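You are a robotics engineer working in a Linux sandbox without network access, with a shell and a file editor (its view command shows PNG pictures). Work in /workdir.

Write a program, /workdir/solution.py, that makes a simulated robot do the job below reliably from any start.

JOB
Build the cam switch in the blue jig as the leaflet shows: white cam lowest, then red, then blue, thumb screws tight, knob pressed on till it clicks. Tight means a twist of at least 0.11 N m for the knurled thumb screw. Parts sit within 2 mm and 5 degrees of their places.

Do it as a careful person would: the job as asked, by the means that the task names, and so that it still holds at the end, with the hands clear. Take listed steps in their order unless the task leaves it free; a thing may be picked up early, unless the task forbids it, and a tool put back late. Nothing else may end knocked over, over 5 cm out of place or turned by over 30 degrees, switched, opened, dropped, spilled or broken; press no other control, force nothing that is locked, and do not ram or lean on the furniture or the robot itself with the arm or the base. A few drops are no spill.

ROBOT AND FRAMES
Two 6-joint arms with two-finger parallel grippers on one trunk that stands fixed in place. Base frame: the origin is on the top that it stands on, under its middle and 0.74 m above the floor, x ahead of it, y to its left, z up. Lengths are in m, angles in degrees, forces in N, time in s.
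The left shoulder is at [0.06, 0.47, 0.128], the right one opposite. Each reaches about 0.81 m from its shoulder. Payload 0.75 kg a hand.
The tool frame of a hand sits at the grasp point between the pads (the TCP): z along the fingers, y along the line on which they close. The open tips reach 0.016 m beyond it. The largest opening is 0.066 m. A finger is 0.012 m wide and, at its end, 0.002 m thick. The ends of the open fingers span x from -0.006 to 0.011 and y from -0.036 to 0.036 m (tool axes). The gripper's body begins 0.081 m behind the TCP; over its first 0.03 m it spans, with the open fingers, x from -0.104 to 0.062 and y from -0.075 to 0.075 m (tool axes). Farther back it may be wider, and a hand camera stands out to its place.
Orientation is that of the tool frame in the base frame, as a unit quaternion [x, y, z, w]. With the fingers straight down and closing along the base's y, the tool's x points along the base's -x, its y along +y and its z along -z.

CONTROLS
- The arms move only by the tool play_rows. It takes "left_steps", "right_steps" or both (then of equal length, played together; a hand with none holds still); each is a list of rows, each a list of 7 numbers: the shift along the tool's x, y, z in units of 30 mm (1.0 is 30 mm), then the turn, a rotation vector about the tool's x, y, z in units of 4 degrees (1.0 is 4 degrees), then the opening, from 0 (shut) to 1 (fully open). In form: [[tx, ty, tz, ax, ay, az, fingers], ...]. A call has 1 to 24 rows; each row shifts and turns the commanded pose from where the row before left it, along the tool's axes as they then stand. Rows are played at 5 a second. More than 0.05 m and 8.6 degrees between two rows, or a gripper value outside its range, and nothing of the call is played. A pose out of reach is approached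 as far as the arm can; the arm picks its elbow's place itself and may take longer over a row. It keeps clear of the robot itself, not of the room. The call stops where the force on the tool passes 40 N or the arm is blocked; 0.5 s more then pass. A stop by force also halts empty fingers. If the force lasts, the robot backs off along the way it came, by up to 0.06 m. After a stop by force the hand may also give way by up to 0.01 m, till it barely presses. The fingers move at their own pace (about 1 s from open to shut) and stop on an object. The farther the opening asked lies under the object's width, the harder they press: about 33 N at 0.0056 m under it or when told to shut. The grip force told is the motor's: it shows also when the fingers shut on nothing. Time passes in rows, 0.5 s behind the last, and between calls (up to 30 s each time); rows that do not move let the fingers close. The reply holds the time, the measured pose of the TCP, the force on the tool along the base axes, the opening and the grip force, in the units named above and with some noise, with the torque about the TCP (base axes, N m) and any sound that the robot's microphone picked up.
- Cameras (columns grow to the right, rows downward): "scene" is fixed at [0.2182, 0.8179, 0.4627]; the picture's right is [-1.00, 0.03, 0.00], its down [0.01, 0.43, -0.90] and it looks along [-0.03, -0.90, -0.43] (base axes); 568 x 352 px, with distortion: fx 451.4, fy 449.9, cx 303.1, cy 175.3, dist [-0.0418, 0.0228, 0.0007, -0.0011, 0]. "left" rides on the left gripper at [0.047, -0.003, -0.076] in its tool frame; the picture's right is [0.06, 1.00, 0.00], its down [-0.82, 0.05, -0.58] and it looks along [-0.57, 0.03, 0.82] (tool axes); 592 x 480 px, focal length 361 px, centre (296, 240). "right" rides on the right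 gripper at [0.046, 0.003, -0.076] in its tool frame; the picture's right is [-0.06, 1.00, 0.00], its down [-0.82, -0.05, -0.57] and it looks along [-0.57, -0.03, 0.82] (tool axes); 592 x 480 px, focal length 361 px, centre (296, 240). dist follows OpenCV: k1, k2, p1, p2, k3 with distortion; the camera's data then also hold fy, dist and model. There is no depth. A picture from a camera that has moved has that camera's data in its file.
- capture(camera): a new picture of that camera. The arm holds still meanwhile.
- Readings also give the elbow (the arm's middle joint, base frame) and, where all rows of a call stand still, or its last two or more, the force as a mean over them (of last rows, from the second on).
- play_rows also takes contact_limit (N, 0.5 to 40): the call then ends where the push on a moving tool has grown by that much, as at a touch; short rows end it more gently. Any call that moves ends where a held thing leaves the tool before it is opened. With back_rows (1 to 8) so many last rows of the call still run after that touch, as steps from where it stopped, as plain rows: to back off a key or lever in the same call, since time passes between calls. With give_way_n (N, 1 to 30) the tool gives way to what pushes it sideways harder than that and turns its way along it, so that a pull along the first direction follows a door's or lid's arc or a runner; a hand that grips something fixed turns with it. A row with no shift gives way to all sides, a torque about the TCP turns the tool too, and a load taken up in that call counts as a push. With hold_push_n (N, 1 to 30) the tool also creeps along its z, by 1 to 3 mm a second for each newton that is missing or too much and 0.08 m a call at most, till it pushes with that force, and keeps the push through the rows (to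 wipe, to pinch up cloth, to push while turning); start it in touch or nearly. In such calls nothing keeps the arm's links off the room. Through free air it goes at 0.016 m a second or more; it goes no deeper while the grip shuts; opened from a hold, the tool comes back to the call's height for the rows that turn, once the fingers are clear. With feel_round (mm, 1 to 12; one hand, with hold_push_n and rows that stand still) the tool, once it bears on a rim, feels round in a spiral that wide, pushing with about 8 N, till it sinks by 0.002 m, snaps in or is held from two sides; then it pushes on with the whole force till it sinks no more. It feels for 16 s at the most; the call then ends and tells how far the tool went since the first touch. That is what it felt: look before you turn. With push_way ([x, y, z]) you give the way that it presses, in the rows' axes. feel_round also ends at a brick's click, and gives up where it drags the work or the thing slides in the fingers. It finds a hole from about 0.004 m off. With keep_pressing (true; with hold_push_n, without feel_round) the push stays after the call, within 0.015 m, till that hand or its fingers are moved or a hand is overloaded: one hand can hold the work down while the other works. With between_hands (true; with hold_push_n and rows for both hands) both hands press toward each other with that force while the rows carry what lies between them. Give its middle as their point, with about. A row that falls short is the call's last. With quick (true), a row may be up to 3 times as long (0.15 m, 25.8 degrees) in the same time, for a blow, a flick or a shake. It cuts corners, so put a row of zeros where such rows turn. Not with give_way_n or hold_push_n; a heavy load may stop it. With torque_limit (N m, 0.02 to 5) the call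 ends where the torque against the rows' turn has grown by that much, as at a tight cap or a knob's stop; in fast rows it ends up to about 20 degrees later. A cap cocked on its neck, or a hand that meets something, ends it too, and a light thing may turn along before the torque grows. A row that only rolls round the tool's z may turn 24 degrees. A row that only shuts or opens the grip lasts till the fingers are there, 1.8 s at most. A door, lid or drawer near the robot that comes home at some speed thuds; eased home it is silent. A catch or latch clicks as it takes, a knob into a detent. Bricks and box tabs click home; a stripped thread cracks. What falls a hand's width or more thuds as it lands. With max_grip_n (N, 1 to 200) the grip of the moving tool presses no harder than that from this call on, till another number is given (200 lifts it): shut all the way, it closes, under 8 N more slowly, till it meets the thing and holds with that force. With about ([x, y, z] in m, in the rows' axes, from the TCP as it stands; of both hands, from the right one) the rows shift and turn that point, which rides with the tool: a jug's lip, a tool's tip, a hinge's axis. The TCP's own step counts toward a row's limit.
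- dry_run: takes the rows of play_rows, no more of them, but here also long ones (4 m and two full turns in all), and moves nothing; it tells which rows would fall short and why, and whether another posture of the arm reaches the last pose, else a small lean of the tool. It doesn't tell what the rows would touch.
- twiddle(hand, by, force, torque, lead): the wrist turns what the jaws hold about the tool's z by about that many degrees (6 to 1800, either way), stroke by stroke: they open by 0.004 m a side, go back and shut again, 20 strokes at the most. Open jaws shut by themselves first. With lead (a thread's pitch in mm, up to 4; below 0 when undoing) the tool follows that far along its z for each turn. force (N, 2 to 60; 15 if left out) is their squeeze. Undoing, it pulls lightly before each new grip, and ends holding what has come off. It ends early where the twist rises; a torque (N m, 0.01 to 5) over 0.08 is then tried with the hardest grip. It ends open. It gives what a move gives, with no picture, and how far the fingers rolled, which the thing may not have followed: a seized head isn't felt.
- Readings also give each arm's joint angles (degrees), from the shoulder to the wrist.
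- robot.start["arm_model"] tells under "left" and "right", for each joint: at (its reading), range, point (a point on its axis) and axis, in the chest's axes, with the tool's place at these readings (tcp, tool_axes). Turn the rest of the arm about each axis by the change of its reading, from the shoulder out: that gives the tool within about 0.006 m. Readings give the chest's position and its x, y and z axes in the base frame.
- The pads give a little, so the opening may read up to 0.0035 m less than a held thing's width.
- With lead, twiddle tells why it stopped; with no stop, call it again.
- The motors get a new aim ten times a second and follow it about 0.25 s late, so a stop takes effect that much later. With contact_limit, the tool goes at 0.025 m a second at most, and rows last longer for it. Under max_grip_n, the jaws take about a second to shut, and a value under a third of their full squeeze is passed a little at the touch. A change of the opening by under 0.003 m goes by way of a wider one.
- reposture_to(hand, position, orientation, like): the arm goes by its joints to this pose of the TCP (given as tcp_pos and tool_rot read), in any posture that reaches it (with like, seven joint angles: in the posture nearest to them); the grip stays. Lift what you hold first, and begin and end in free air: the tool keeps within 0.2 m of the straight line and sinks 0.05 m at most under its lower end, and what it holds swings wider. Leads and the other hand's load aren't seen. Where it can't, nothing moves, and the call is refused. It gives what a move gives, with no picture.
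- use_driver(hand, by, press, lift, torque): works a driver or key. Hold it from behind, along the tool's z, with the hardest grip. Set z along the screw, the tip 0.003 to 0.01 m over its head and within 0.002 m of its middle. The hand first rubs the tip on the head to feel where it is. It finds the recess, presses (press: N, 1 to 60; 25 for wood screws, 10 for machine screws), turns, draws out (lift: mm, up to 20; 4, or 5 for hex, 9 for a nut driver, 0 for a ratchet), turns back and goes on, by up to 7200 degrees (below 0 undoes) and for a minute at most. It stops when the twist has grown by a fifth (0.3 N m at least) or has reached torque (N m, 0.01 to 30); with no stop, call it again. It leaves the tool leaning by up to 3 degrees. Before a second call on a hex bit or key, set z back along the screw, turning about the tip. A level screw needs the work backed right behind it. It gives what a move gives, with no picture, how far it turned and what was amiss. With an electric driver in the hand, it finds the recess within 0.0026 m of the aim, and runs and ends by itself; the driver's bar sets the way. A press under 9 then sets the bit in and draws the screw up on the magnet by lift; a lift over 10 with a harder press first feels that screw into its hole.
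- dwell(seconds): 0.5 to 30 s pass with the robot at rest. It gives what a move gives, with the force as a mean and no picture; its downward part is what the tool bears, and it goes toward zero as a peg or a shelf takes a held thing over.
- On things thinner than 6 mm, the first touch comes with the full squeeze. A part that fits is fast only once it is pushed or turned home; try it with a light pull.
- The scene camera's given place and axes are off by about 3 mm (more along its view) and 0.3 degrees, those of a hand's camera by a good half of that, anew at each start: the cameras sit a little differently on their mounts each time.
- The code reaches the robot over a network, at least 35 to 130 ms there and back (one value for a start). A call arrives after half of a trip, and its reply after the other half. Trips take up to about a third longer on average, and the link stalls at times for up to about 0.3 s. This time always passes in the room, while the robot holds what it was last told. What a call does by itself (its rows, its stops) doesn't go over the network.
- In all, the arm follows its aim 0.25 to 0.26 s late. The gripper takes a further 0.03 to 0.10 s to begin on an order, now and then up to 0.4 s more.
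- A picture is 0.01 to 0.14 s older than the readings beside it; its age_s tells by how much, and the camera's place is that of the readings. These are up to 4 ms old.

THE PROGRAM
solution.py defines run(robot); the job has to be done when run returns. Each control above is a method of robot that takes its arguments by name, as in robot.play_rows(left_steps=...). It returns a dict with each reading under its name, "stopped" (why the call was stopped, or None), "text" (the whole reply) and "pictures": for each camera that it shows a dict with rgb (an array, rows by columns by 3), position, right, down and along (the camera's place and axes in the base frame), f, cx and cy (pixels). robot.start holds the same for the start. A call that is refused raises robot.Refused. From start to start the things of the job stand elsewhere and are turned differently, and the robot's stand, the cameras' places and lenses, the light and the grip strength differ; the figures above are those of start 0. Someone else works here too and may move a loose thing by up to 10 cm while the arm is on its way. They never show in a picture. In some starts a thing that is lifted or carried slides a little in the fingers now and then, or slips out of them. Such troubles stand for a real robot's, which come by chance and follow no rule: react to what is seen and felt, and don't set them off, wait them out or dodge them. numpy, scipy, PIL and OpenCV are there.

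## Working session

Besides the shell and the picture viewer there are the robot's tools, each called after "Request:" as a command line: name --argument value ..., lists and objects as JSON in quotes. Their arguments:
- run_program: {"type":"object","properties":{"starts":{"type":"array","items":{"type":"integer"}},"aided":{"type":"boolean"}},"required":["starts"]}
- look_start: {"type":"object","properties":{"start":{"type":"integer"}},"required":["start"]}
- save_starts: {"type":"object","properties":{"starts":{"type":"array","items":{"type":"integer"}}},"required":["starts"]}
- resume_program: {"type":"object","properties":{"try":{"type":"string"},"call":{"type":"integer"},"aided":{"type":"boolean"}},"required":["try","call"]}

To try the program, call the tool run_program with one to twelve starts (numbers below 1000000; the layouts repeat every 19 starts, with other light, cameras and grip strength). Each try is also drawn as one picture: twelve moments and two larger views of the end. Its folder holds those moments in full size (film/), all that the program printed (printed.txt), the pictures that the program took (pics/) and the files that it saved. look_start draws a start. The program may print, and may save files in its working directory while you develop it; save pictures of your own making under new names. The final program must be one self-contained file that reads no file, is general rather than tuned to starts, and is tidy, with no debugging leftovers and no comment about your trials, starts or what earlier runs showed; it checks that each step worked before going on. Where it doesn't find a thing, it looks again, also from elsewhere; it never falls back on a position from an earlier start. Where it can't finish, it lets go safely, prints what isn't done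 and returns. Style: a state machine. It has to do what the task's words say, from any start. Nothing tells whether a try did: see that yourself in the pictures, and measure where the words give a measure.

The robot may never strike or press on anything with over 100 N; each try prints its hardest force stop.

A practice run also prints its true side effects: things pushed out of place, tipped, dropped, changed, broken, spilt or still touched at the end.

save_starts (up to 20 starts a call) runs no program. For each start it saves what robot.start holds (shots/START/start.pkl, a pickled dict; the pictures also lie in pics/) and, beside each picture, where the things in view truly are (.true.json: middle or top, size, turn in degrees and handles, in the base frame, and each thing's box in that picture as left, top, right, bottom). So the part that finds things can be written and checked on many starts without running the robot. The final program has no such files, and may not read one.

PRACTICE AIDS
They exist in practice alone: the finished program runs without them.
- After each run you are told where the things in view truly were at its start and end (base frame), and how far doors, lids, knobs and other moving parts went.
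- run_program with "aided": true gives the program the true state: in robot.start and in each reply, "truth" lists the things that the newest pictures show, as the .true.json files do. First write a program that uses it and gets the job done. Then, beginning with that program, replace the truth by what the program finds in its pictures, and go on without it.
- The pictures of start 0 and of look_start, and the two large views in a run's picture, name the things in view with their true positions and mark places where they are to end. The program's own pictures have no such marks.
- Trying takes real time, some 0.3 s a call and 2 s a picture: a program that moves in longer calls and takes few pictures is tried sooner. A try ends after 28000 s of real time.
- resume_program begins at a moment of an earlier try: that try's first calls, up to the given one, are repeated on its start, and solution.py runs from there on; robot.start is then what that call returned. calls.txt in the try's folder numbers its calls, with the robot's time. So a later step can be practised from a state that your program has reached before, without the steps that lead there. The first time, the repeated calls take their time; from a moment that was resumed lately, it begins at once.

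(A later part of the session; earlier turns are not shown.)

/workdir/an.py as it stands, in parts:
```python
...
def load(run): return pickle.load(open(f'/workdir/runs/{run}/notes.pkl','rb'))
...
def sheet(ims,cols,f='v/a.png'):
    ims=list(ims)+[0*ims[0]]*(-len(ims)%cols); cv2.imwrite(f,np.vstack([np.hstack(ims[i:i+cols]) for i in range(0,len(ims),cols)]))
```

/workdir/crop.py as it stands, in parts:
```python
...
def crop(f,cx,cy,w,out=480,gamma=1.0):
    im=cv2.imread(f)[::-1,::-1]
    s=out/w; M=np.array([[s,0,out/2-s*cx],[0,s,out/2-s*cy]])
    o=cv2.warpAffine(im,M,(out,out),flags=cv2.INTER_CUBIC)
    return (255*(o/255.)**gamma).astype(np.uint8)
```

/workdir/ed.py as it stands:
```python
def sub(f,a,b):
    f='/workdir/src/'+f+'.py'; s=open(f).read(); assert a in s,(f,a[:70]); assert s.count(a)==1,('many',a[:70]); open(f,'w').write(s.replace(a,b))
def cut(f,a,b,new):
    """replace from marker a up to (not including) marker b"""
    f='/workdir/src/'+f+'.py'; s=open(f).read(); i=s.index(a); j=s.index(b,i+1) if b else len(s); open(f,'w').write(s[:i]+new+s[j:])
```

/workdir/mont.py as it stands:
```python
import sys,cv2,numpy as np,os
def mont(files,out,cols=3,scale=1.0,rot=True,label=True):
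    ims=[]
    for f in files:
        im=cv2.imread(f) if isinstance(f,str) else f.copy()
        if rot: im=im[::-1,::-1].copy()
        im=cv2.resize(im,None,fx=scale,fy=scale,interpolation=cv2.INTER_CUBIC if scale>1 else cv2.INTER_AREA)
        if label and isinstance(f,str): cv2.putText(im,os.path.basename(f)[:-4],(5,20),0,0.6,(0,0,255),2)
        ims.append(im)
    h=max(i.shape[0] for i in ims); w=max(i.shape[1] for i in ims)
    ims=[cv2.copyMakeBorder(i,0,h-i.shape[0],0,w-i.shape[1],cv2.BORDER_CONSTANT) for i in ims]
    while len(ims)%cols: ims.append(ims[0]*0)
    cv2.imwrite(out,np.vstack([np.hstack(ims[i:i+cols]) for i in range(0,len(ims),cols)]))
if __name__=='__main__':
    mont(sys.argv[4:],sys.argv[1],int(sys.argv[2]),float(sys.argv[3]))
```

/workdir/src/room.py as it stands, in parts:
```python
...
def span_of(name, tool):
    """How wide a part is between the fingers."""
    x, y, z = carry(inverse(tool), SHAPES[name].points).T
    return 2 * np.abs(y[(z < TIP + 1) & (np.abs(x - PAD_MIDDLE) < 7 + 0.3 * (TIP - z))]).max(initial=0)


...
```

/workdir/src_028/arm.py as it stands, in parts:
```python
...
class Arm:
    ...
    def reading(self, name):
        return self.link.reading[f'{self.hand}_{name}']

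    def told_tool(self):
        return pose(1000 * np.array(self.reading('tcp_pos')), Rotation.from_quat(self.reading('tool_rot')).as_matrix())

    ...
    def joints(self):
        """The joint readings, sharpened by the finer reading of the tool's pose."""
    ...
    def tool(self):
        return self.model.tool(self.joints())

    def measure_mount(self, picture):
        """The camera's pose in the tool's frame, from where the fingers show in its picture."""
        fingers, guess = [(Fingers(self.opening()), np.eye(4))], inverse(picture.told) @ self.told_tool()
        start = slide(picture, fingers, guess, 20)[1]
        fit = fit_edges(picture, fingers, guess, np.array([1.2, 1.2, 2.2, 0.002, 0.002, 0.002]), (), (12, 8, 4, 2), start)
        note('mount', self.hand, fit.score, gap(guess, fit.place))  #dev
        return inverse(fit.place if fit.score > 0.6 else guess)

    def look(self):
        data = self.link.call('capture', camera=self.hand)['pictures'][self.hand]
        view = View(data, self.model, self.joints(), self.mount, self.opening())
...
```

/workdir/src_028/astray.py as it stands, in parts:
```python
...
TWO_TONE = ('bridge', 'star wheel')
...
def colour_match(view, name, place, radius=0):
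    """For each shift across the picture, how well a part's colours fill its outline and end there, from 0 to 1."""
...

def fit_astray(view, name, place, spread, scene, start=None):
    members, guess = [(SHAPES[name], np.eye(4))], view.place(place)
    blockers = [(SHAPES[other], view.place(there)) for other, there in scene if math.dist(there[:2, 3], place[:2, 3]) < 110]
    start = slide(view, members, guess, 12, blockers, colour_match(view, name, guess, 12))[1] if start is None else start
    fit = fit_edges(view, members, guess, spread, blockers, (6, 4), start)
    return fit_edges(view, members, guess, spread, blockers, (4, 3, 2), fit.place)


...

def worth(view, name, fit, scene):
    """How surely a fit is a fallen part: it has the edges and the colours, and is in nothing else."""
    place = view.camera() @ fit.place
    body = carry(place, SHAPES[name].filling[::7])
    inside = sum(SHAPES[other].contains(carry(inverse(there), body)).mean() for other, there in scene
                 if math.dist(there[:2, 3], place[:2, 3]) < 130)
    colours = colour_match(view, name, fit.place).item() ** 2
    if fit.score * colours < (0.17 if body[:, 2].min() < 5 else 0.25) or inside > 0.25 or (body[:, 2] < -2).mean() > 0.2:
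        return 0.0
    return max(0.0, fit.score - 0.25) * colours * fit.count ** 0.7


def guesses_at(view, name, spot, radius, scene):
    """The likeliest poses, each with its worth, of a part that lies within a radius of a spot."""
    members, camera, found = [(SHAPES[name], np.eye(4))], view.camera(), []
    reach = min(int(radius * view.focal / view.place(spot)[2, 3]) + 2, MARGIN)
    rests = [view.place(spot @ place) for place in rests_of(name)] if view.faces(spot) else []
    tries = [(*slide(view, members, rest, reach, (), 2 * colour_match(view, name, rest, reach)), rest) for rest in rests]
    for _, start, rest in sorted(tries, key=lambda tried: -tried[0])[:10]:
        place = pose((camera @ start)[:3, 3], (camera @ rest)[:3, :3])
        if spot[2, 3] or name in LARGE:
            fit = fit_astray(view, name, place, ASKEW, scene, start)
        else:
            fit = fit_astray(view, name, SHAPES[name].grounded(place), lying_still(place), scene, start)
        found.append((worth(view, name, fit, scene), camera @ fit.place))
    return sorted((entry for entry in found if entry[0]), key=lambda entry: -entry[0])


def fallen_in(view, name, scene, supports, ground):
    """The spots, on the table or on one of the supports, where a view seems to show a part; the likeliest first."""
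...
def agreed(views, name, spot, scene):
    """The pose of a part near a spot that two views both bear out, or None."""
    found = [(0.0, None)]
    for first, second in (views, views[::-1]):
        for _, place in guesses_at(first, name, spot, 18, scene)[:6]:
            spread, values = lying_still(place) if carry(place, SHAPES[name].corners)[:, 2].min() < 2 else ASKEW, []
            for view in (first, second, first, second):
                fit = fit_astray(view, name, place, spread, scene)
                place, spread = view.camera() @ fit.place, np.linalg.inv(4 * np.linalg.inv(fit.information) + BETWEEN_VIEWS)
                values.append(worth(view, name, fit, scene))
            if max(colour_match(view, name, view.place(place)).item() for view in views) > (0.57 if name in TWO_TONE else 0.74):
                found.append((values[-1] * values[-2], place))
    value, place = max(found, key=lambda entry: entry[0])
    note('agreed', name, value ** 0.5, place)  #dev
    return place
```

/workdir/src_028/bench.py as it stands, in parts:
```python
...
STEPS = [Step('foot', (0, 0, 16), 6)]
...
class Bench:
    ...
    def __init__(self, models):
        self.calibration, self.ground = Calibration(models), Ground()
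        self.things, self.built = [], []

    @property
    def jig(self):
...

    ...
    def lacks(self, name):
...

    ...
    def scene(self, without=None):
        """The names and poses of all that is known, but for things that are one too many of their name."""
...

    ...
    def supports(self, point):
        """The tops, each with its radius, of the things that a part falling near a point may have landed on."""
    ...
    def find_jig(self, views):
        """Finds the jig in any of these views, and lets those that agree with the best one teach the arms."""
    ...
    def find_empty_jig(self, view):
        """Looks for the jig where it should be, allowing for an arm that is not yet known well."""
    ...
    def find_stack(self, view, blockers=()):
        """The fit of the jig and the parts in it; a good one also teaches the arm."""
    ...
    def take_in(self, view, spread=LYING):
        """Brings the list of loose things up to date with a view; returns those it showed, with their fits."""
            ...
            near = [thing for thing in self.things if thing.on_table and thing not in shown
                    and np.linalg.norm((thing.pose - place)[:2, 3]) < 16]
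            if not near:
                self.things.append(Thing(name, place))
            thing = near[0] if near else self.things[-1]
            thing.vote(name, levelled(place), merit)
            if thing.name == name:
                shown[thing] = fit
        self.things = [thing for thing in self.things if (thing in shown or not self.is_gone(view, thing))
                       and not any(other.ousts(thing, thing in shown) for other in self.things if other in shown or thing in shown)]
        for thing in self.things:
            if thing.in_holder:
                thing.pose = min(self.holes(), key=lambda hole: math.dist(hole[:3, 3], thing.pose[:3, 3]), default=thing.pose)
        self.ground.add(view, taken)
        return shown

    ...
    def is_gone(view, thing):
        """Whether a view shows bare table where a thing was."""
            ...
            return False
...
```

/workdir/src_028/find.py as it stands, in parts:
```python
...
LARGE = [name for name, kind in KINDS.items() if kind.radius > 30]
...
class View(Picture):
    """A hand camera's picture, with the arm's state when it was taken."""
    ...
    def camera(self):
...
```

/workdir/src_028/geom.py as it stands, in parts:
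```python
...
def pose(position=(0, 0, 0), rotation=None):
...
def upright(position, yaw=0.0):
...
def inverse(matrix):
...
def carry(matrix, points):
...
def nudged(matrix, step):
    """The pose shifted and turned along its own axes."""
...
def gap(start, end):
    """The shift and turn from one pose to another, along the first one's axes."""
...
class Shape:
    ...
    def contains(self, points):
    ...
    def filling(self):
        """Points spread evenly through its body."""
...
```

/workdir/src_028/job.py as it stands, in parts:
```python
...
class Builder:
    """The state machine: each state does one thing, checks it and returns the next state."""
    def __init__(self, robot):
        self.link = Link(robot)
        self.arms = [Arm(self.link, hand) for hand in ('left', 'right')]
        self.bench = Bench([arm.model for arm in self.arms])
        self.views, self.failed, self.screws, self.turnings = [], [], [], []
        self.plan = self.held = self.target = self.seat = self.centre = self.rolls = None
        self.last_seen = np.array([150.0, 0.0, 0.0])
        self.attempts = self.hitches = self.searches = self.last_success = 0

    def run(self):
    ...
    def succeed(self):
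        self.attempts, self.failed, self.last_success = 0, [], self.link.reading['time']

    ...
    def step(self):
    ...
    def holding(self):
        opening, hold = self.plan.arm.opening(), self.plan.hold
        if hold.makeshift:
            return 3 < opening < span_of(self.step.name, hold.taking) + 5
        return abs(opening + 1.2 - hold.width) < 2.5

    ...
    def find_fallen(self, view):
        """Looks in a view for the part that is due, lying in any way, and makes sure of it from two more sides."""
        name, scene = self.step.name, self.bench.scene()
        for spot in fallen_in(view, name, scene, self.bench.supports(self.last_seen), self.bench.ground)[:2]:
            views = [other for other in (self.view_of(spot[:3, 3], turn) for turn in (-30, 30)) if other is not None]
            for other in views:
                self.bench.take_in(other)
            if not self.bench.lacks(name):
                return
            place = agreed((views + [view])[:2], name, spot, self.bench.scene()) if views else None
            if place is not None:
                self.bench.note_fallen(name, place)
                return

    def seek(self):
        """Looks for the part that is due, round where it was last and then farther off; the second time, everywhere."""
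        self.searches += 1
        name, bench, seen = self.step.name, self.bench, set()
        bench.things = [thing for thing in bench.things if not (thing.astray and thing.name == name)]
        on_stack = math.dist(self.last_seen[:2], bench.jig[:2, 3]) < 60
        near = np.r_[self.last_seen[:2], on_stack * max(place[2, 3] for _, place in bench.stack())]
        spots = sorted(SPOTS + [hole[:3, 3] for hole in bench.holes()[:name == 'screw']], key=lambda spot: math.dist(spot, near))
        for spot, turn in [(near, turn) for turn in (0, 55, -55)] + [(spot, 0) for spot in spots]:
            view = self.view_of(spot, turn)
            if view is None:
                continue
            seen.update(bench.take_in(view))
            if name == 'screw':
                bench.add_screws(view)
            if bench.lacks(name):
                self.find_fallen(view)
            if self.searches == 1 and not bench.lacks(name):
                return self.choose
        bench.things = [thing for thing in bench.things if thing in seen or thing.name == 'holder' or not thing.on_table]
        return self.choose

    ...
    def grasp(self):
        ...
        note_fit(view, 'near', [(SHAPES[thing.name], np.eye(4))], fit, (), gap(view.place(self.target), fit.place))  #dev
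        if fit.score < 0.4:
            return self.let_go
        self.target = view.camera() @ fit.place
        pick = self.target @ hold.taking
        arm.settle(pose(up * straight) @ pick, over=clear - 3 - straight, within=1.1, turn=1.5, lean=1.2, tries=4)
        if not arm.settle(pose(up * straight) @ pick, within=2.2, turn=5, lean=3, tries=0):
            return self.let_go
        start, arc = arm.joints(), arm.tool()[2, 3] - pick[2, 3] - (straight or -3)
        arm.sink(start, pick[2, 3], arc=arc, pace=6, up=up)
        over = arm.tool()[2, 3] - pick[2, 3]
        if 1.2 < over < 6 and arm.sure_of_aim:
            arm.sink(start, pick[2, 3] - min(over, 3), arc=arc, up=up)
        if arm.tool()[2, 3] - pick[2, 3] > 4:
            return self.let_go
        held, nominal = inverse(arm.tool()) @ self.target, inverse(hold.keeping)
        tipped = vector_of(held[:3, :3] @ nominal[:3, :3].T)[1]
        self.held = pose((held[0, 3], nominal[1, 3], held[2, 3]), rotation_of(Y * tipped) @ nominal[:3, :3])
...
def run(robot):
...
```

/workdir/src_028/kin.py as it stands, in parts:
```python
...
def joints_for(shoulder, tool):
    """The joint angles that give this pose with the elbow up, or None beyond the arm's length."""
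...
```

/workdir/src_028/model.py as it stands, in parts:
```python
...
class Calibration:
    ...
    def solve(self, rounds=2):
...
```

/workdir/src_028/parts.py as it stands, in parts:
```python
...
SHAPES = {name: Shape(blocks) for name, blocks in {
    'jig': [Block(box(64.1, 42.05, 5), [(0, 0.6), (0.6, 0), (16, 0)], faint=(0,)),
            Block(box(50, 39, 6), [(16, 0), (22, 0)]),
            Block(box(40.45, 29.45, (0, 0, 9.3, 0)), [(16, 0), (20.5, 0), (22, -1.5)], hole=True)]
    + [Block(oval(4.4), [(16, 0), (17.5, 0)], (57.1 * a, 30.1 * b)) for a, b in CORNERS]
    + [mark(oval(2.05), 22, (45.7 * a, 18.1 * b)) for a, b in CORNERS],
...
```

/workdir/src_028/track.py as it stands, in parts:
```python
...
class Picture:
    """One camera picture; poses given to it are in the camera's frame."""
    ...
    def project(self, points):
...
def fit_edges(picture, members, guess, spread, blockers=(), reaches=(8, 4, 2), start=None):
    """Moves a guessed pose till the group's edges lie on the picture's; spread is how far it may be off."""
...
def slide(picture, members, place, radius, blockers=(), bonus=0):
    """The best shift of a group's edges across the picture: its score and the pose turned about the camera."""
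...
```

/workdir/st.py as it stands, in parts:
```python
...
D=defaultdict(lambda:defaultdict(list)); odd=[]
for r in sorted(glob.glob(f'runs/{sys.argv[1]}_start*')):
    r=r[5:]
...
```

```bash
cd /workdir && sed -n 1,74p src/find.py; sed -n 98,170p src/find.py
```

```text
# ---------------------------------------------------------------- finding things on the table

Kind = namedtuple('Kind', 'count colour radius height period')
KINDS = {
    'jig': Kind(1, 'blue', 45, 16, 360),
    'holder': Kind(1, 'dark', 32, 25, 180),
    'deck': Kind(3, 'grey', 32, 14, 180),
    'plate': Kind(1, 'grey', 32, 8, 180),
    'foot': Kind(1, 'dark', 34, 14, 360),
    'housing': Kind(1, 'dark', 32, 12, 180),
    'dial ring': Kind(1, 'yellow', 21, 7, 180),
    'knob': Kind(1, 'red', 17, 16, 180),
    'star wheel': Kind(1, 'brass', 14, 8, 180),
    'red cam': Kind(1, 'red', 13, 11, 180),
    'blue cam': Kind(1, 'blue', 13, 11, 180),
    'white cam': Kind(1, 'pale', 13, 11, 180),
    'bridge': Kind(6, 'coppered', 11, 9, 180),
    'screw': Kind(2, 'pale', 9, 9, 180),
}
LARGE = [name for name, kind in KINDS.items() if kind.radius > 30]
SMALL = [name for name in KINDS if name not in LARGE + ['screw']]
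LOOSE = np.array([9, 9, 9, 0.06, 0.06, 0.1])
LYING = np.array([6, 6, 2, 0.012, 0.012, 0.15])


class View(Picture):
    """A hand camera's picture, with the arm's state when it was taken."""

    def __init__(self, data, model, joints, mount, opening):
        super().__init__(data)
        self.model, self.joints, self.mount = model, joints, mount
        Fingers(opening).mask(self, inverse(mount))
        self.colours = self.sort_colours()

    def camera(self):
        return self.model.tool(self.joints) @ self.mount

    def place(self, in_world):
        return inverse(self.camera()) @ in_world

    def faces(self, in_world):
        """Whether a place is near enough and within the picture."""
        point = self.place(in_world)[:3, 3]
        return 20 < point[2] < 420 and bool(self.shows(self.project(point)))

    def sort_colours(self):
        """Masks of the parts' colours, measured against the table's green."""
        level = np.log(cv2.GaussianBlur(self.tone, (0, 0), 0.8) + 5)
        tint = np.dstack([level[..., 0] - level[..., 1], level[..., 2] - level[..., 1], level[..., 1]])
        green = self.free & (np.hypot(tint[..., 0] + 0.18, tint[..., 1] + 0.12) < 0.11)
        table = np.median(tint[green], 0) if green.sum() > 3000 else (-0.17, -0.12, 4.9)
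        red, blue, light = np.moveaxis(tint - table, 2, 0)
        solid = np.hypot(red, blue) > 0.1
        neutral = solid & (np.hypot(red - 0.17, blue - 0.13) < 0.14)
        colours = {'table': ~solid, 'red': (red > 0.6) & (blue > -0.15), 'blue': (blue > 0.27) & (red < 0.1),
                   'yellow': (blue < -0.5) & (red < 0.5), 'brass': (blue < -0.15) & (red < 0.45),
                   'grey': neutral & (light > -0.4), 'pale': neutral & (light > -0.9), 'dark': neutral & (light < 0.1),
                   'copper': (red > 0.3) & (blue < 0.05), 'glare': (light > 0.25) | ((light > 0.1) & (blue < 0))}
        colours['coppered'] = solid & ~colours['blue'] & (red < 0.95) & (colours['copper'] | (np.abs(light) > 0.3))
        colours['shiny'] = colours['copper'] | colours['glare']
        return colours

    def silhouette(self, shape, place, grown=0):
        covered = np.zeros(self.free.shape, np.uint8)
        points = carry(place, shape.points)
        if points[:, 2].min() > 5:
            hull = cv2.convexHull(np.round(self.project(points)).astype(np.int32))
            cv2.fillConvexPoly(covered, hull, 1)
            if grown:
                cv2.polylines(covered, [hull], True, 1, 2 * grown)
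        return covered > 0


    fit, guess = max(((fit_edges(view, members, guess, spread, blockers, (6, 3, 2), start), guess)
                      for _, start, guess in tries[:3]), key=lambda tried: tried[0].score)
    return polished(view, members, guess, spread, fit, blockers) if name in LARGE and 0.5 < fit.score < 0.8 else fit


def shows_copper(view, place):
    """Whether a bridge's copper top shows where this pose has it."""
    pixels = view.project(carry(place, list(product(np.linspace(-2.8, 2.8, 7), np.linspace(-5, 5, 9), [12.8]))))
    return view.sample(view.colours['shiny'].astype(np.float32), pixels).mean() > 0.7


def merit(view, name, fit, taken):
    """How surely a fit is that part: by its edges, its colour, the table round it and how much of it shows."""
    shape, kind = SHAPES[name], KINDS[name]
    facing = shape.facing(inverse(fit.place)[:3, 3])
    inside = view.silhouette(shape, fit.place) & view.free
    around = view.silhouette(shape, fit.place, 7) & ~view.silhouette(shape, fit.place, 2) & view.free & ~taken
    if fit.score < 0.6 or fit.count < 0.65 * shape.weights[facing].sum() or inside.sum() < 60 or around.sum() < 30:
        return 0.0
    table = view.colours['table']
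    if (view.colours[kind.colour] & ~taken)[inside].mean() < 0.3 or table[inside].mean() > 0.5 or table[around].mean() < 0.45:
        return 0.0
    if name == 'bridge' and (not shows_copper(view, fit.place) or fit.score < 0.72 and table[around].mean() < 0.58):
        return 0.0
    return (fit.score - 0.5) * fit.count


def search(view, names, spread, taken, blockers=(), known=()):
    """Every part of these names in a view, as (name, fit, merit); marks the pixels that they take."""
    found = []
    for name in names:
        kind = KINDS[name]
        turns = np.radians(np.arange(0, kind.period, 10 if kind.radius > 20 else 15))
        groups = [[view.place(upright((*seed, 0), turn)) for turn in turns]
                  for seed in seeds_of(view, kind, taken)[:kind.count + 5]]
        groups += [[view.place(place)] for other, place in known if other == name and view.faces(place)]
        for guesses in groups:
            fit = best_fit(view, name, guesses, 0.5 * kind.radius, spread, blockers)
            found.append((merit(view, name, fit, taken), name, fit))
    kept = []
    for score, name, fit in sorted(found, key=lambda entry: -entry[0]):
        body = view.silhouette(SHAPES[name], fit.place)
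        if score and taken[body].mean() < 0.4:
            taken |= body
            kept.append((name, fit, score))
    return kept


def tipped_screw(view, place, before, trust):
    """Tips a held screw toward or from the camera till its light threaded end lies on the picture's."""
    front = unit(inverse(place)[:3, 3] * (1, 1, 0))
    side = np.cross(Z, front)
    across = np.array([(0, -4.2), (2, -1.1), (2.3, 0), (2, 1.1), (0, 4.2)]) @ (front, side)
    points = np.r_[np.linspace(34, 16, 7), np.linspace(12, 2, 5), -2.5, -4.5][:, None, None] * Z + across
    places = np.array([place @ pose(94 * Z, rotation_of(side * tip)) @ pose(-94 * Z) for tip in np.radians(np.arange(-7, 7.1, 0.125))])
    level = np.log(view.sample(view.tone, np.array([view.project(carry(tried, points)) for tried in places])) + 10)
    tone = np.concatenate([level.mean(-1, keepdims=True), 3 * (level - level.mean(-1, keepdims=True))], -1)
    shank, thread = tone[:, :7, 1:4].mean(2), tone[:, 7:12, 1:4].mean(2)
    usual = thread.mean(1, keepdims=True)

    def contrast(first, second, pool=np.mean):
        return np.log(pool(np.linalg.norm(first - second, axis=-1), 1) + 0.08)

    scores = (contrast(thread[:, :2].mean(1, keepdims=True), shank[:, -1:])
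              + contrast(thread[:, -2:].mean(1, keepdims=True), tone[:, 12:, 1:4].mean(1))
              + contrast(usual, tone[:, 9:12, ::4].reshape(len(places), -1, 4)) / 2
              - contrast(shank[:, 1:], shank[:, :-1], np.max) - contrast(thread, usual)
              - 4 * np.maximum(0, shank[:, -1, 0] - usual[:, 0, 0] - 0.1)
              - 3 * np.maximum(0, np.linalg.norm(usual[:, 0, 1:], axis=1) - 0.35))
    shifts = (places - before)[:, :3, 3] @ place[:3, :3] @ front
    return places[np.argmax(scores + trust * np.exp(-np.square(shifts / 0.8)))]
```

```bash
cd /workdir && export OMP_NUM_THREADS=1; cat > rp.py <<'E'
"""perception replay of a run without notes: R=Replay('028_start65'); R.view('218')"""
from an import *
def note_view(*a): pass
class Fake:
    Refused=KeyError
class Replay:
    def __init__(s,run):
        s.run=run; f=Fake(); f.start=pickle.load(open(f'shots/{run.split("start")[1]}/start.pkl','rb')); s.b=b=Builder(f)
        s.nominal={a.hand:inverse(Picture(f.start['pictures'][a.hand]).told)@a.told_tool() for a in b.arms}
        s.files=sorted((x for x in glob.glob(f'runs/{run}/pics/*.png') if '/000' not in x),key=lambda f:int(os.path.basename(f).split('_')[0]))
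        V=[s.view(x) for x in s.files[:10]]; B=b.bench; B.find_jig(V); rough=len(B.calibration.sightings); k=10
        for hand in ('left','right'):
            good=0
            while good<2 and hand in s.files[k]: V.append(s.view(s.files[k])); good+=B.find_empty_jig(V[-1]); k+=1
        del B.calibration.sightings[:rough]; B.calibration.solve(4); B.find_jig(V[:10]); s.V=V; s.k=k
    def view(s,fn,opening=66):
        if '/' not in str(fn): fn=glob.glob(f'runs/{s.run}/pics/{int(fn):03d}_*.png')[0]
        d=json.load(open(fn[:-4]+'.json')); d['rgb']=cv2.imread(fn)[...,::-1]; a=s.b.arms['right' in fn]
        v=View(d,a.model,joints_for(a.model.shoulder,Picture(d).told@s.nominal[a.hand]),a.mount,opening); v.number=os.path.basename(fn)[:-4]; return v
    def show(s,names):
        print('  ',[(t.name,t.pose[:2,3].round().tolist(),{k:int(v) for k,v in t.votes.items()}) for t in s.b.bench.things if t.name in names])
E
cat > _q.py <<'E'
from rp import *
import resource
R=Replay('028_start65'); B=R.b.bench
for v in R.V+[R.view(n) for n in (67,70,99,132,159,186,218)]:
    sh=B.take_in(v); print(v.number,[(t.name,round(f.score,2)) for t,f in sh.items() if t.name in LARGE]); R.show(('deck','plate','housing'))
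print(resource.getrusage(0).ru_maxrss/1e3)
E
python _q.py | cut -c1-330
```

```text
007_left []
   []
009_left []
   []
011_left [('foot', 0.73), ('holder', 0.68)]
   []
014_left [('holder', 0.7)]
   []
016_left []
   []
018_right [('housing', 0.81)]
   [('housing', [287.0, -284.0], {'housing': 167})]
021_right [('foot', 0.81)]
   [('housing', [287.0, -284.0], {'housing': 167})]
023_right [('deck', 0.81), ('deck', 0.79), ('holder', 0.78)]
   [('housing', [287.0, -284.0], {'housing': 167}), ('deck', [144.0, -162.0], {'deck': 275}), ('deck', [21.0, -142.0], {'deck': 202})]
025_right [('deck', 0.83), ('deck', 0.8), ('plate', 0.83)]
   [('housing', [287.0, -284.0], {'housing': 167}), ('deck', [144.0, -162.0], {'deck': 275}), ('deck', [22.0, -142.0], {'deck': 493}), ('deck', [78.0, -305.0], {'deck': 253}), ('plate', [-16.0, -285.0], {'plate': 155})]
028_right [('foot', 0.83), ('deck', 0.76), ('housing', 0.82)]
   [('housing', [288.0, -284.0], {'housing': 358}), ('deck', [144.0, -162.0], {'deck': 275, 'plate': 69}), ('deck', [22.0, -142.0], {'deck': 493}), ('deck', [76.0, -306.0], {'deck': 457}), ('plate', [-16.0, -285.0], {'plate': 155})]
039_left [('deck', 0.74), ('housing', 0.74), ('deck', 0.71), ('deck', 0.7), ('plate', 0.72)]
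   [('housing', [291.0, -281.0], {'housing': 517}), ('deck', [145.0, -159.0], {'deck': 431, 'plate': 69}), ('deck', [22.0, -139.0], {'deck': 603}), ('deck', [79.0, -301.0], {'deck': 628}), ('plate', [-15.0, -281.0], {'plate': 240})]
042_left [('foot', 0.72), ('deck', 0.71), ('housing', 0.71)]
   [('housing', [291.0, -282.0], {'housing': 651}), ('deck', [144.0, -160.0], {'deck': 593, 'plate': 69}), ('deck', [22.0, -139.0], {'deck': 603}), ('deck', [79.0, -301.0], {'deck': 628}), ('plate', [-15.0, -281.0], {'plate': 240})]
046_left [('deck', 0.73), ('plate', 0.81), ('deck', 0.68), ('deck', 0.68)]
   [('housing', [291.0, -282.0], {'housing': 651}), ('deck', [145.0, -159.0], {'deck': 723, 'plate': 69}), ('deck', [22.0, -140.0], {'deck': 740}), ('deck', [79.0, -301.0], {'deck': 796}), ('plate', [-15.0, -282.0], {'plate': 388})]
054_right [('foot', 0.81), ('holder', 0.84)]
   [('housing', [291.0, -282.0], {'housing': 651}), ('deck', [145.0, -159.0], {'deck': 723, 'plate': 69}), ('deck', [22.0, -140.0], {'deck': 740}), ('deck', [79.0, -301.0], {'deck': 796}), ('plate', [-15.0, -282.0], {'plate': 388})]
057_right [('deck', 0.83)]
   [('housing', [291.0, -282.0], {'housing': 651}), ('deck', [144.0, -162.0], {'deck': 934, 'plate': 69}), ('deck', [22.0, -140.0], {'deck': 740}), ('deck', [79.0, -301.0], {'deck': 796}), ('plate', [-15.0, -282.0], {'plate': 388})]
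067_right [('foot', 0.85)]
   [('housing', [291.0, -282.0], {'housing': 651}), ('deck', [144.0, -162.0], {'deck': 934, 'plate': 69}), ('deck', [22.0, -140.0], {'deck': 740}), ('deck', [79.0, -301.0], {'deck': 796}), ('plate', [-15.0, -282.0], {'plate': 388})]
070_right [('foot', 0.85)]
   [('housing', [291.0, -282.0], {'housing': 651}), ('deck', [144.0, -162.0], {'deck': 934, 'plate': 69}), ('deck', [22.0, -140.0], {'deck': 740}), ('deck', [79.0, -301.0], {'deck': 796}), ('plate', [-15.0, -282.0], {'plate': 388})]
099_right [('deck', 0.81), ('deck', 0.81)]
   [('housing', [291.0, -282.0], {'housing': 651}), ('deck', [20.0, -142.0], {'deck': 962}), ('deck', [76.0, -305.0], {'deck': 1078}), ('plate', [-15.0, -282.0], {'plate': 388})]
132_left []
   [('housing', [291.0, -282.0], {'housing': 651}), ('deck', [20.0, -142.0], {'deck': 962}), ('deck', [76.0, -305.0], {'deck': 1078}), ('plate', [-15.0, -282.0], {'plate': 388})]
159_left []
   [('housing', [291.0, -282.0], {'housing': 651}), ('deck', [20.0, -142.0], {'deck': 962}), ('deck', [76.0, -305.0], {'deck': 1078}), ('plate', [-15.0, -282.0], {'plate': 388})]
186_left [('housing', 0.75)]
   [('housing', [288.0, -280.0], {'housing': 765}), ('deck', [20.0, -142.0], {'deck': 962}), ('deck', [76.0, -305.0], {'deck': 1078}), ('plate', [-15.0, -282.0], {'plate': 388})]
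218_right [('holder', 0.84)]
   [('housing', [288.0, -280.0], {'housing': 765}), ('deck', [20.0, -142.0], {'deck': 962}), ('deck', [76.0, -305.0], {'deck': 1078}), ('plate', [-15.0, -282.0], {'plate': 388})]
364.804
```

```bash
cd /workdir && P=runs/028_start65/pics; python mont.py v/a.png 3 0.7 $P/{067,070,093,099,101,106}_right.png
```

```text
(no output)
```

View /workdir/v/a.png

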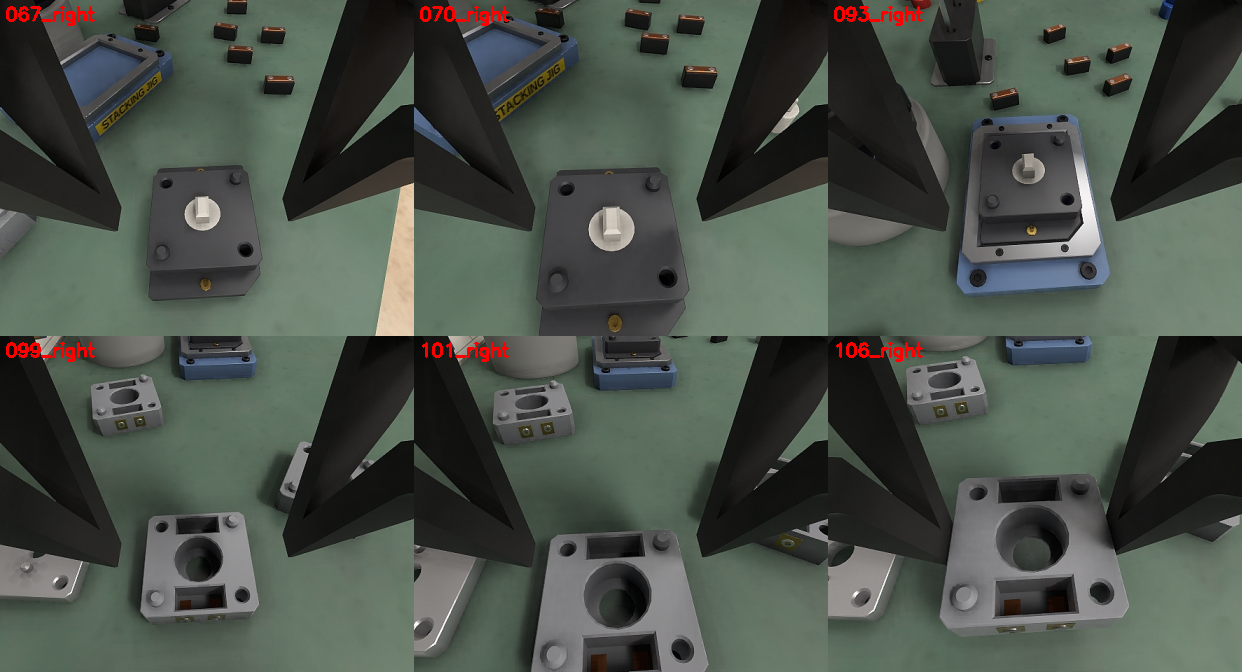

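```bash
cd /workdir && export OMP_NUM_THREADS=1; cat > _q.py <<'E'
from rp import *
R=Replay('028_start65'); B=R.b.bench
for v in R.V+[R.view(n) for n in (99,)]: B.take_in(v)
B.built=[(s.name,upright(s.seat)) for s in STEPS[:5]]
v=R.view(218); B.take_in(v); last=(B.jig@upright(STEPS[4].seat))[:3,3]
sp=fallen_in(v,'deck',B.scene(),B.supports(last),B.ground); print([s[:3,3] for s in sp])
vs=[R.view(222),R.view(225)]; p=agreed(vs,'deck',sp[0],B.scene()); print(dq(gap(B.jig,p)))
ims=[]
for n in (218,222,225,230,234,238):
    v=R.view(n); f=fit_astray(v,'deck',p,2*np.array([1,1,1,.005,.005,.005]),B.scene()); p=v.camera()@f.place
    print(n,round(f.score,2),round(f.count),round(colour_match(v,'deck',f.place).item(),2),round(worth(v,'deck',f,B.scene())),dq(gap(B.jig,p)), 'stack',round(B.find_stack(v).score,2))
    ims.append(crop(v,[(SHAPES['deck'],I)],f.place,300))
sheet(ims,6)
E
python _q.py | cut -c1-330
```

```text
[array([108.7, -31.3,  52. ]), array([ 31.7, 238.3,   0. ])]
[  -8.7   -0.6   71.4 -123.   120.8    2.6]
218 0.67 238 0.82 13 [  -5.8   -0.7   70.  -123.4  120.3    1.8] stack 0.8
222 0.67 274 0.82 0 [  -3.2    2.1   61.7 -123.6  120.8    5.2] stack 0.75
225 0.72 244 0.83 0 [  -2.6   -3.2   59.7 -124.5  122.5    5.7] stack 0.74
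230 0.84 121 0.82 0 [  -0.8   -0.3   52.5 -124.3  123.8    5.8] stack 0.79
234 0.87 127 0.83 0 [   0.1   -0.9   52.1 -124.7  124.2    5.4] stack 0.77
238 0.86 133 0.84 0 [  -0.1   -1.3   52.2 -124.9  125.     5.1] stack 0.78
```

View /workdir/v/a.png

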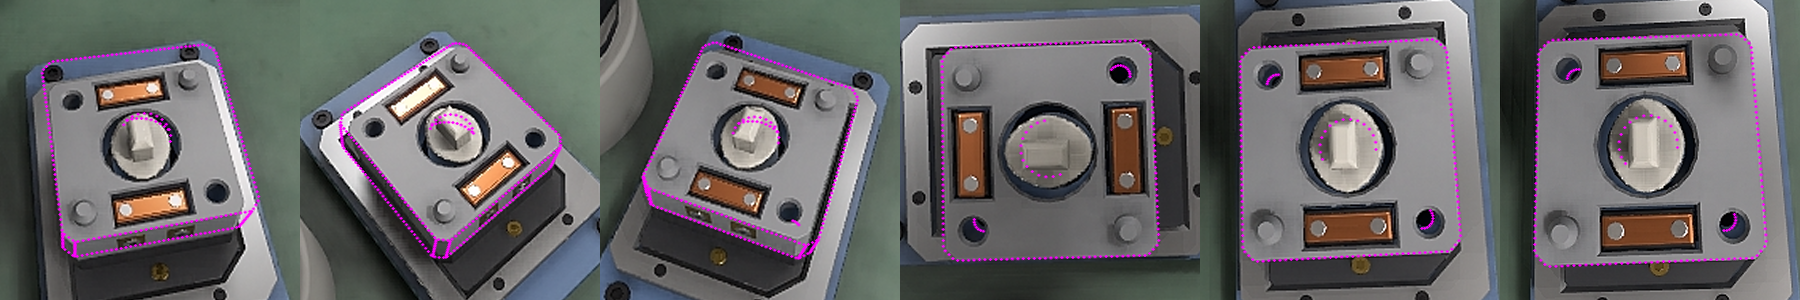

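```bash
cd /workdir && export OMP_NUM_THREADS=1; sed -n 88,165p src/track.py; cat rescx.py
```

```text
class Fit:
    """A pose found in a picture, how sure it is, and the share of the expected edges that were there."""

    def __init__(self, place, information, score, count):
        self.place, self.information, self.score, self.count = place, information, score, count


def fit_edges(picture, members, guess, spread, blockers=(), reaches=(8, 4, 2), start=None):
    """Moves a guessed pose till the group's edges lie on the picture's; spread is how far it may be off."""
    prior = np.diag(1 / np.square(spread)) if np.ndim(spread) == 1 else spread
    place, information, score = guess if start is None else start, prior, 0.0
    for stage, reach in enumerate(reaches):
        if stage in (0, len(reaches) - 1):
            points, tangents, weights = visible_edges(picture, members, place, blockers)
        if len(points) < 8:
            return Fit(place, prior, 0.0, 0)
        pixels, normals = edge_normals(picture, place, points, tangents)
        offsets, strengths = picture.crossings(pixels, normals, reach)
        clear = strengths / (strengths + 6)
        for width in np.geomspace(reach / 1.5, max(0.5, reach / 4), 5):
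            moved = ((picture.project(carry(place, points)) - pixels) * normals).sum(1)
            misses = offsets - moved[:, None]
            liking = clear * np.exp(-0.5 * (misses / width) ** 2)
            total = liking.sum(1)
            miss = (liking * misses).sum(1) / (total + 1e-9)
            trust = weights * total / (total + 0.15) / max(1.0, width) ** 2
            jacobian = edge_jacobian(picture, place, points, normals)
            information = jacobian.T @ (jacobian * trust[:, None]) + prior
            place = nudged(place, np.linalg.solve(information, jacobian.T @ (trust * miss) - prior @ gap(guess, place)))
        hit = (np.minimum(1, strengths / 5) * np.exp(-0.5 * (misses / 0.8) ** 2)).max(1)
        score = float(hit @ weights / weights.sum())
    return Fit(place, information, score, float(weights.sum()))


def best_of(fits):
    return max(fits, key=lambda fit: fit.score)


def polished(picture, members, guess, spread, fit, blockers=()):
    """Tries to better a fit from poses tipped a little each way."""
    for _ in range(3):
        better = best_of(fit_edges(picture, members, guess, spread, blockers, (8, 4, 2), nudged(fit.place, [0, 0, 0, a, b, 0]))
                         for a, b in ((0, 0), (0.06, 0), (-0.06, 0), (0, 0.06), (0, -0.06)))
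        if better.score < fit.score + 0.01:
            break
        fit = better
    return fit


@lru_cache(maxsize=1)
def slopes_of(picture):
    """For eight directions, how sharply the colour changes along it, near each pixel."""
    dx = cv2.Sobel(picture.tone, cv2.CV_32F, 1, 0, scale=1 / 8)
    dy = cv2.Sobel(picture.tone, cv2.CV_32F, 0, 1, scale=1 / 8)
    xx, xy, yy = (dx * dx).mean(2), (dx * dy).mean(2), (dy * dy).mean(2)
    size, direction = np.sqrt(xx + yy), 0.5 * np.arctan2(2 * xy, xx - yy)
    size = np.clip((size * 8 / np.sqrt(picture.tone.mean(2) + 8) - 1) / 5, 0, 1) * picture.free
    layers = [np.square(np.square(np.square(np.cos(direction - k * np.pi / 8)))) * size for k in range(8)]
    layers = [cv2.GaussianBlur(cv2.dilate(layer.astype(np.float32), np.ones((3, 3))), (0, 0), 0.8) for layer in layers]
    return np.pad(layers, ((0, 0), (MARGIN, MARGIN), (MARGIN, MARGIN)))


def slide(picture, members, place, radius, blockers=(), bonus=0):
    """The best shift of a group's edges across the picture: its score and the pose turned about the camera."""
    points, tangents, weights = visible_edges(picture, members, place, blockers)
    if len(points) < 8:
        return 0.0, place
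    some = slice(None, None, max(1, len(points) // 150))
    pixels, normals = edge_normals(picture, place, points[some], tangents[some])
    bins = np.round(np.arctan2(normals[:, 1], normals[:, 0]) * 8 / np.pi).astype(int) % 8
    slopes, radius = slopes_of(picture), min(radius, MARGIN)
    votes = np.full((2 * radius + 1, 2 * radius + 1), bonus * weights[some].sum(), np.float32)
    for (u, v), k, weight in zip(np.round(pixels).astype(int) + MARGIN - radius, bins, weights[some]):
        votes += weight * slopes[k, v:v + 2 * radius + 1, u:u + 2 * radius + 1]
    shift = np.array(np.unravel_index(votes.argmax(), votes.shape))[::-1] - radius
    before, after = unit(picture.rays([pixels.mean(0), pixels.mean(0) + shift]))
    return votes.max() / weights[some].sum(), pose(rotation=rotation_of(np.cross(before, after))) @ place
def practice_drop(self,mode):
    arm,B,R,name=self.plan.arm,self.bench,self.rng,self.step.name
    for k in range(80):
        if mode=='part':
            t=R.choice([t for t in B.things if t.name not in('holder','screw')]); p=t.pose[:3,3]+np.r_[R.uniform(-22,22,2),R.uniform(35,50)]
        else:
            p=np.array([R.uniform(90,270),R.uniform(-240,240),R.uniform(22,45)*(name!='screw')+12])
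            if not B.ground.is_bare(p) or clearance(p[None]*(1,1,0),B.obstacles()+BODY)<35: continue
        a=R.uniform(0,6.3); tip=rotation_of(np.array([np.cos(a),np.sin(a),0])*(R.uniform(0.8,1.2) if mode=='table' and name!='screw' else R.uniform(0.1,0.2)))
        tool=pose(p,tip@rotation_of(Z*R.uniform(0,6.3)))@inverse(self.held)
        pts=carry(tool,OPEN_HAND)
        if strain(arm,tool)<15 and clearance(pts,B.obstacles()+[TABLE])>14 and B.ground.intrusion(pts)<1 and self.travel(arm,tool): break
    else: return False
    note('DROP',name,mode,(arm.tool()@self.held)[:3,3]); arm.set_grip(66); arm.move(raised(arm.tool(),30),15,2); return True
class Rescuer(Builder):
    forced=None; todo=None; dropped=False; out=[]
    @property
    def step(self): return self.forced or STEPS[0]
    def next(self,how):
        if self.forced: note('RESULT',self.forced.name,how); self.out.append(f'{self.forced.name}:{how}/{self.attempts}')
        if not self.todo: print(*self.out); return self.finish
        name=self.todo.pop(0); self.forced=[s for s in STEPS if s.name==name][0]; self.dropped=False; self.attempts=self.searches=0; self.failed=[]
        return self.choose
    def choose(self):
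        if self.todo is None:
            R=self.rng=np.random.default_rng(int(abs(self.bench.jig[1,3])*1000))
            self.todo=['bridge',str(R.choice(['white cam','red cam','blue cam','star wheel','knob','deck','plate','housing'])),'screw']
            return self.next('')
        n=self.forced.name
        if self.dropped and n!='screw' and not self.bench.lacks(n) and not any(t.astray for t in self.bench.named(n)): return self.next('up')
        if self.attempts>6: return self.next('many')
        return Builder.choose(self)
    def bring(self):
        if self.dropped:
            how='held' if self.plan.thing.astray else 'other'; self.put_on_table(); return self.next(how)
        if not practice_drop(self,'part' if self.step.name in LARGE else 'table'): self.put_on_table(); return self.next('nodrop')
        self.dropped=True; self.attempts=0
        return self.mend
    def give_up(self):
        if self.held is not None and not self.put_on_table(): self.withdraw(FULL_OPENING)
        return self.next('FAIL') if self.todo is not None else self.finish
def _run(robot): Rescuer(robot).run()
```

```bash
cd /workdir && export OMP_NUM_THREADS=1; cat > _e.py <<'E'
from ed import *
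cut('astray','def worth(view','def guesses_at','''def overlap(name, place, scene):
    """The share of a part that would be inside other things."""
    body = carry(place, SHAPES[name].filling[::7])
    return sum(SHAPES[other].contains(carry(inverse(there), body)).mean() for other, there in nearby(scene, place, 130))


def shows_through(view, name, place, scene):
    """Whether a view shows edges of other things that a part at this place would hide."""
    others = [(SHAPES[other], inverse(place) @ there) for other, there in nearby(scene, place, 70)]
    if not others:
        return False
    guess, spread = view.place(place), np.array([2, 2, 2, 0.01, 0.01, 0.02])
    whole = fit_edges(view, others, guess, spread, (), (5, 3, 2), slide(view, others, guess, 8)[1])
    rest = fit_edges(view, others, whole.place, spread / 100, [(SHAPES[name], guess)], (2,))
    hidden = whole.count - rest.count
    return whole.score * whole.count - rest.score * rest.count > 0.55 * hidden + 15


def worth(view, name, fit, scene):
    """How surely a fit is a fallen part: it has the edges and the colours, and is in nothing else."""
    place = view.camera() @ fit.place
    heights = carry(place, SHAPES[name].filling[::7])[:, 2]
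    colours = colour_match(view, name, fit.place).item() ** 2
    if fit.score * colours < (0.17 if heights.min() < 5 else 0.25) or (heights < -2).mean() > 0.2 or overlap(name, place, scene) > 0.25:
        return 0.0
    return max(0.0, fit.score - 0.25) * colours * fit.count ** 0.7


''')
sub('astray','''def fit_astray(''','''def nearby(scene, place, reach):
    return [(name, there) for name, there in scene if math.dist(there[:2, 3], place[:2, 3]) < reach]


def fit_astray(''')
sub('astray','for other, there in scene if math.dist(there[:2, 3], place[:2, 3]) < 110]','for other, there in nearby(scene, place, 110)]')
sub('astray','''            if max(colour_match(view, name, view.place(place)).item() for view in views) > (0.57 if name in TWO_TONE else 0.74):
''','''            colours = max(colour_match(view, name, view.place(place)).item() for view in views)
            if colours > (0.57 if name in TWO_TONE else 0.74) and not all(shows_through(view, name, place, scene) for view in views):
''')
sub('bench','''        self.things, self.built = [], []
''','''        self.things, self.built, self.vanished = [], [], {}
''')
sub('bench','''        self.things = [thing for thing in self.things if (thing in shown or not self.is_gone(view, thing))
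''','''        gone = [thing for thing in self.things if thing not in shown and self.is_gone(view, thing)]
        self.vanished.update((thing.name, thing.pose[:3, 3]) for thing in gone)
        self.things = [thing for thing in self.things if thing not in gone
''')
sub('job','''        self.last_seen = np.array([150.0, 0.0, 0.0])
''','''        self.last_seen, self.handled = np.array([150.0, 0.0, 0.0]), False
''')
sub('job','''        self.attempts, self.failed, self.last_success = 0, [], self.link.reading['time']''','''        self.attempts, self.failed, self.handled, self.last_success = 0, [], False, self.link.reading['time']''')
sub('job','''fit.place))  #dev
        return fit

    def holding''','''fit.place))  #dev
        fit.score *= overlap(thing.name, view.camera() @ fit.place, self.bench.scene(thing)) < 0.5
        return fit

    def holding''')
sub('job','''            return 3 < opening < span_of(self.step.name, hold.taking) + 5
''','''            span = span_of(self.step.name, hold.taking)
            return max(3, span - 15 if self.step.name in LARGE else 0) < opening < span + 5
''')
sub('job','''        for spot in fallen_in(view, name, scene, self.bench.supports(self.last_seen), self.bench.ground)[:2]:
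''','''        supports = self.bench.supports(self.last_seen) if self.handled else []
        for spot in fallen_in(view, name, scene, supports, self.bench.ground)[:2]:
''')
sub('job','''        on_stack = math.dist(''','''        if not self.handled:
            self.last_seen = bench.vanished.pop(name, self.last_seen)
        on_stack = math.dist(''')
sub('job','''            if bench.lacks(name):
                self.find_fallen(view)''','''            if bench.lacks(name) and (self.handled or self.searches > 1):
                self.find_fallen(view)''')
sub('job','''        start, arc = arm.joints(), arm.tool()[2, 3] - pick[2, 3] - (straight or -3)
''','''        start, arc, self.handled = arm.joints(), arm.tool()[2, 3] - pick[2, 3] - (straight or -3), True
''')
E
python _e.py; cat > _q.py <<'E'
from rp import *
R=Replay('028_start65'); B=R.b.bench
for v in R.V+[R.view(n) for n in (99,)]: B.take_in(v)
print(B.vanished)
B.built=[(s.name,upright(s.seat)) for s in STEPS[:5]]
p=nudged(B.jig,np.r_[-8.7,-0.6,71.4,np.radians([-123,120.8,2.6])]); name='deck'; place=p; scene=B.scene()
for n in (218,222,225,230):
    view=R.view(n)
    others = [(SHAPES[other], inverse(place) @ there) for other, there in nearby(scene, place, 70)]
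    guess, spread = view.place(place), np.array([2, 2, 2, 0.01, 0.01, 0.02])
    whole = fit_edges(view, others, guess, spread, (), (5, 3, 2), slide(view, others, guess, 8)[1])
    rest = fit_edges(view, others, whole.place, spread / 100, [(SHAPES[name], guess)], (2,))
    h=whole.count-rest.count; print(n,h,(whole.score * whole.count - rest.score * rest.count)/h,shows_through(view,name,p,scene))
print(agreed([R.view(222),R.view(225)],'deck',pose((108.7,-31.3,52)),scene))
E
python _q.py | cut -c1-330
```

```text
{'deck': array([ 143.7, -161.9,    0. ])}
218 1320.7111143571517 0.7596809604759982 True
222 1122.1425428479836 0.7487256105603926 True
225 1292.5464624304232 0.7345306904867184 True
230 1234.8377565032124 0.7591589158050791 True
None
```

```bash
cd /workdir && export OMP_NUM_THREADS=1; cat > layers.py <<'E'
"""layers.py RUN: the last picture of each open layer, and the end"""
from an import *
import re
rows=[]
for d in sorted(glob.glob(f'runs/{sys.argv[1]}_start*'),key=lambda d:int(d.split('start')[1])):
    F=sorted((x for x in glob.glob(d+'/pics/*.png') if '/000' not in x),key=lambda f:int(os.path.basename(f).split('_')[0]))
    s=''.join(l.split()[3][0] for l in open(d+'/calls.txt')); best={}
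    checks=[s[:m.end()].count('c')-1 for m in re.finditer('cp{4,}d+pc',s)]
    keep=[]
    for k in checks:
        j=json.load(open(F[k][:-4]+'.json')); im=cv2.imread(F[k]); j['rgb']=im; keep.append((k,Picture(j),im))
    P=keep[-1][1]; c=P.told[:3,3]+P.told[:3,2]*(130-P.told[2,3])/P.told[2,2]
    axis=min([(110,-20),(190,20),(190,-30),(110,30)],key=lambda a:math.dist(a,c[:2]))
    ims=[]
    picks=[int(x) for x in sys.argv[2].split(',')] if sys.argv[2:] else [4,8,12,-1]
    for i,z in zip(picks,(52,70,88,125)):
        k,P,im=keep[min(i,len(keep)-1)]; q=carry(inverse(P.told),(*axis,z)); px=P.project(q); sc=-140/(95*P.focal/q[2])
        o=cv2.warpAffine(im,np.array([[sc,0,70-sc*px[0]],[0,sc,70-sc*px[1]]]),(140,140),flags=cv2.INTER_AREA); ims.append(o)
    cv2.putText(ims[0],d.split('start')[1]+f'/{len(keep)}',(2,14),0,.5,(0,0,255),2); rows.append(np.hstack(ims))
sheet(rows,3)
E
python layers.py 028
```

```text
(no output)
```

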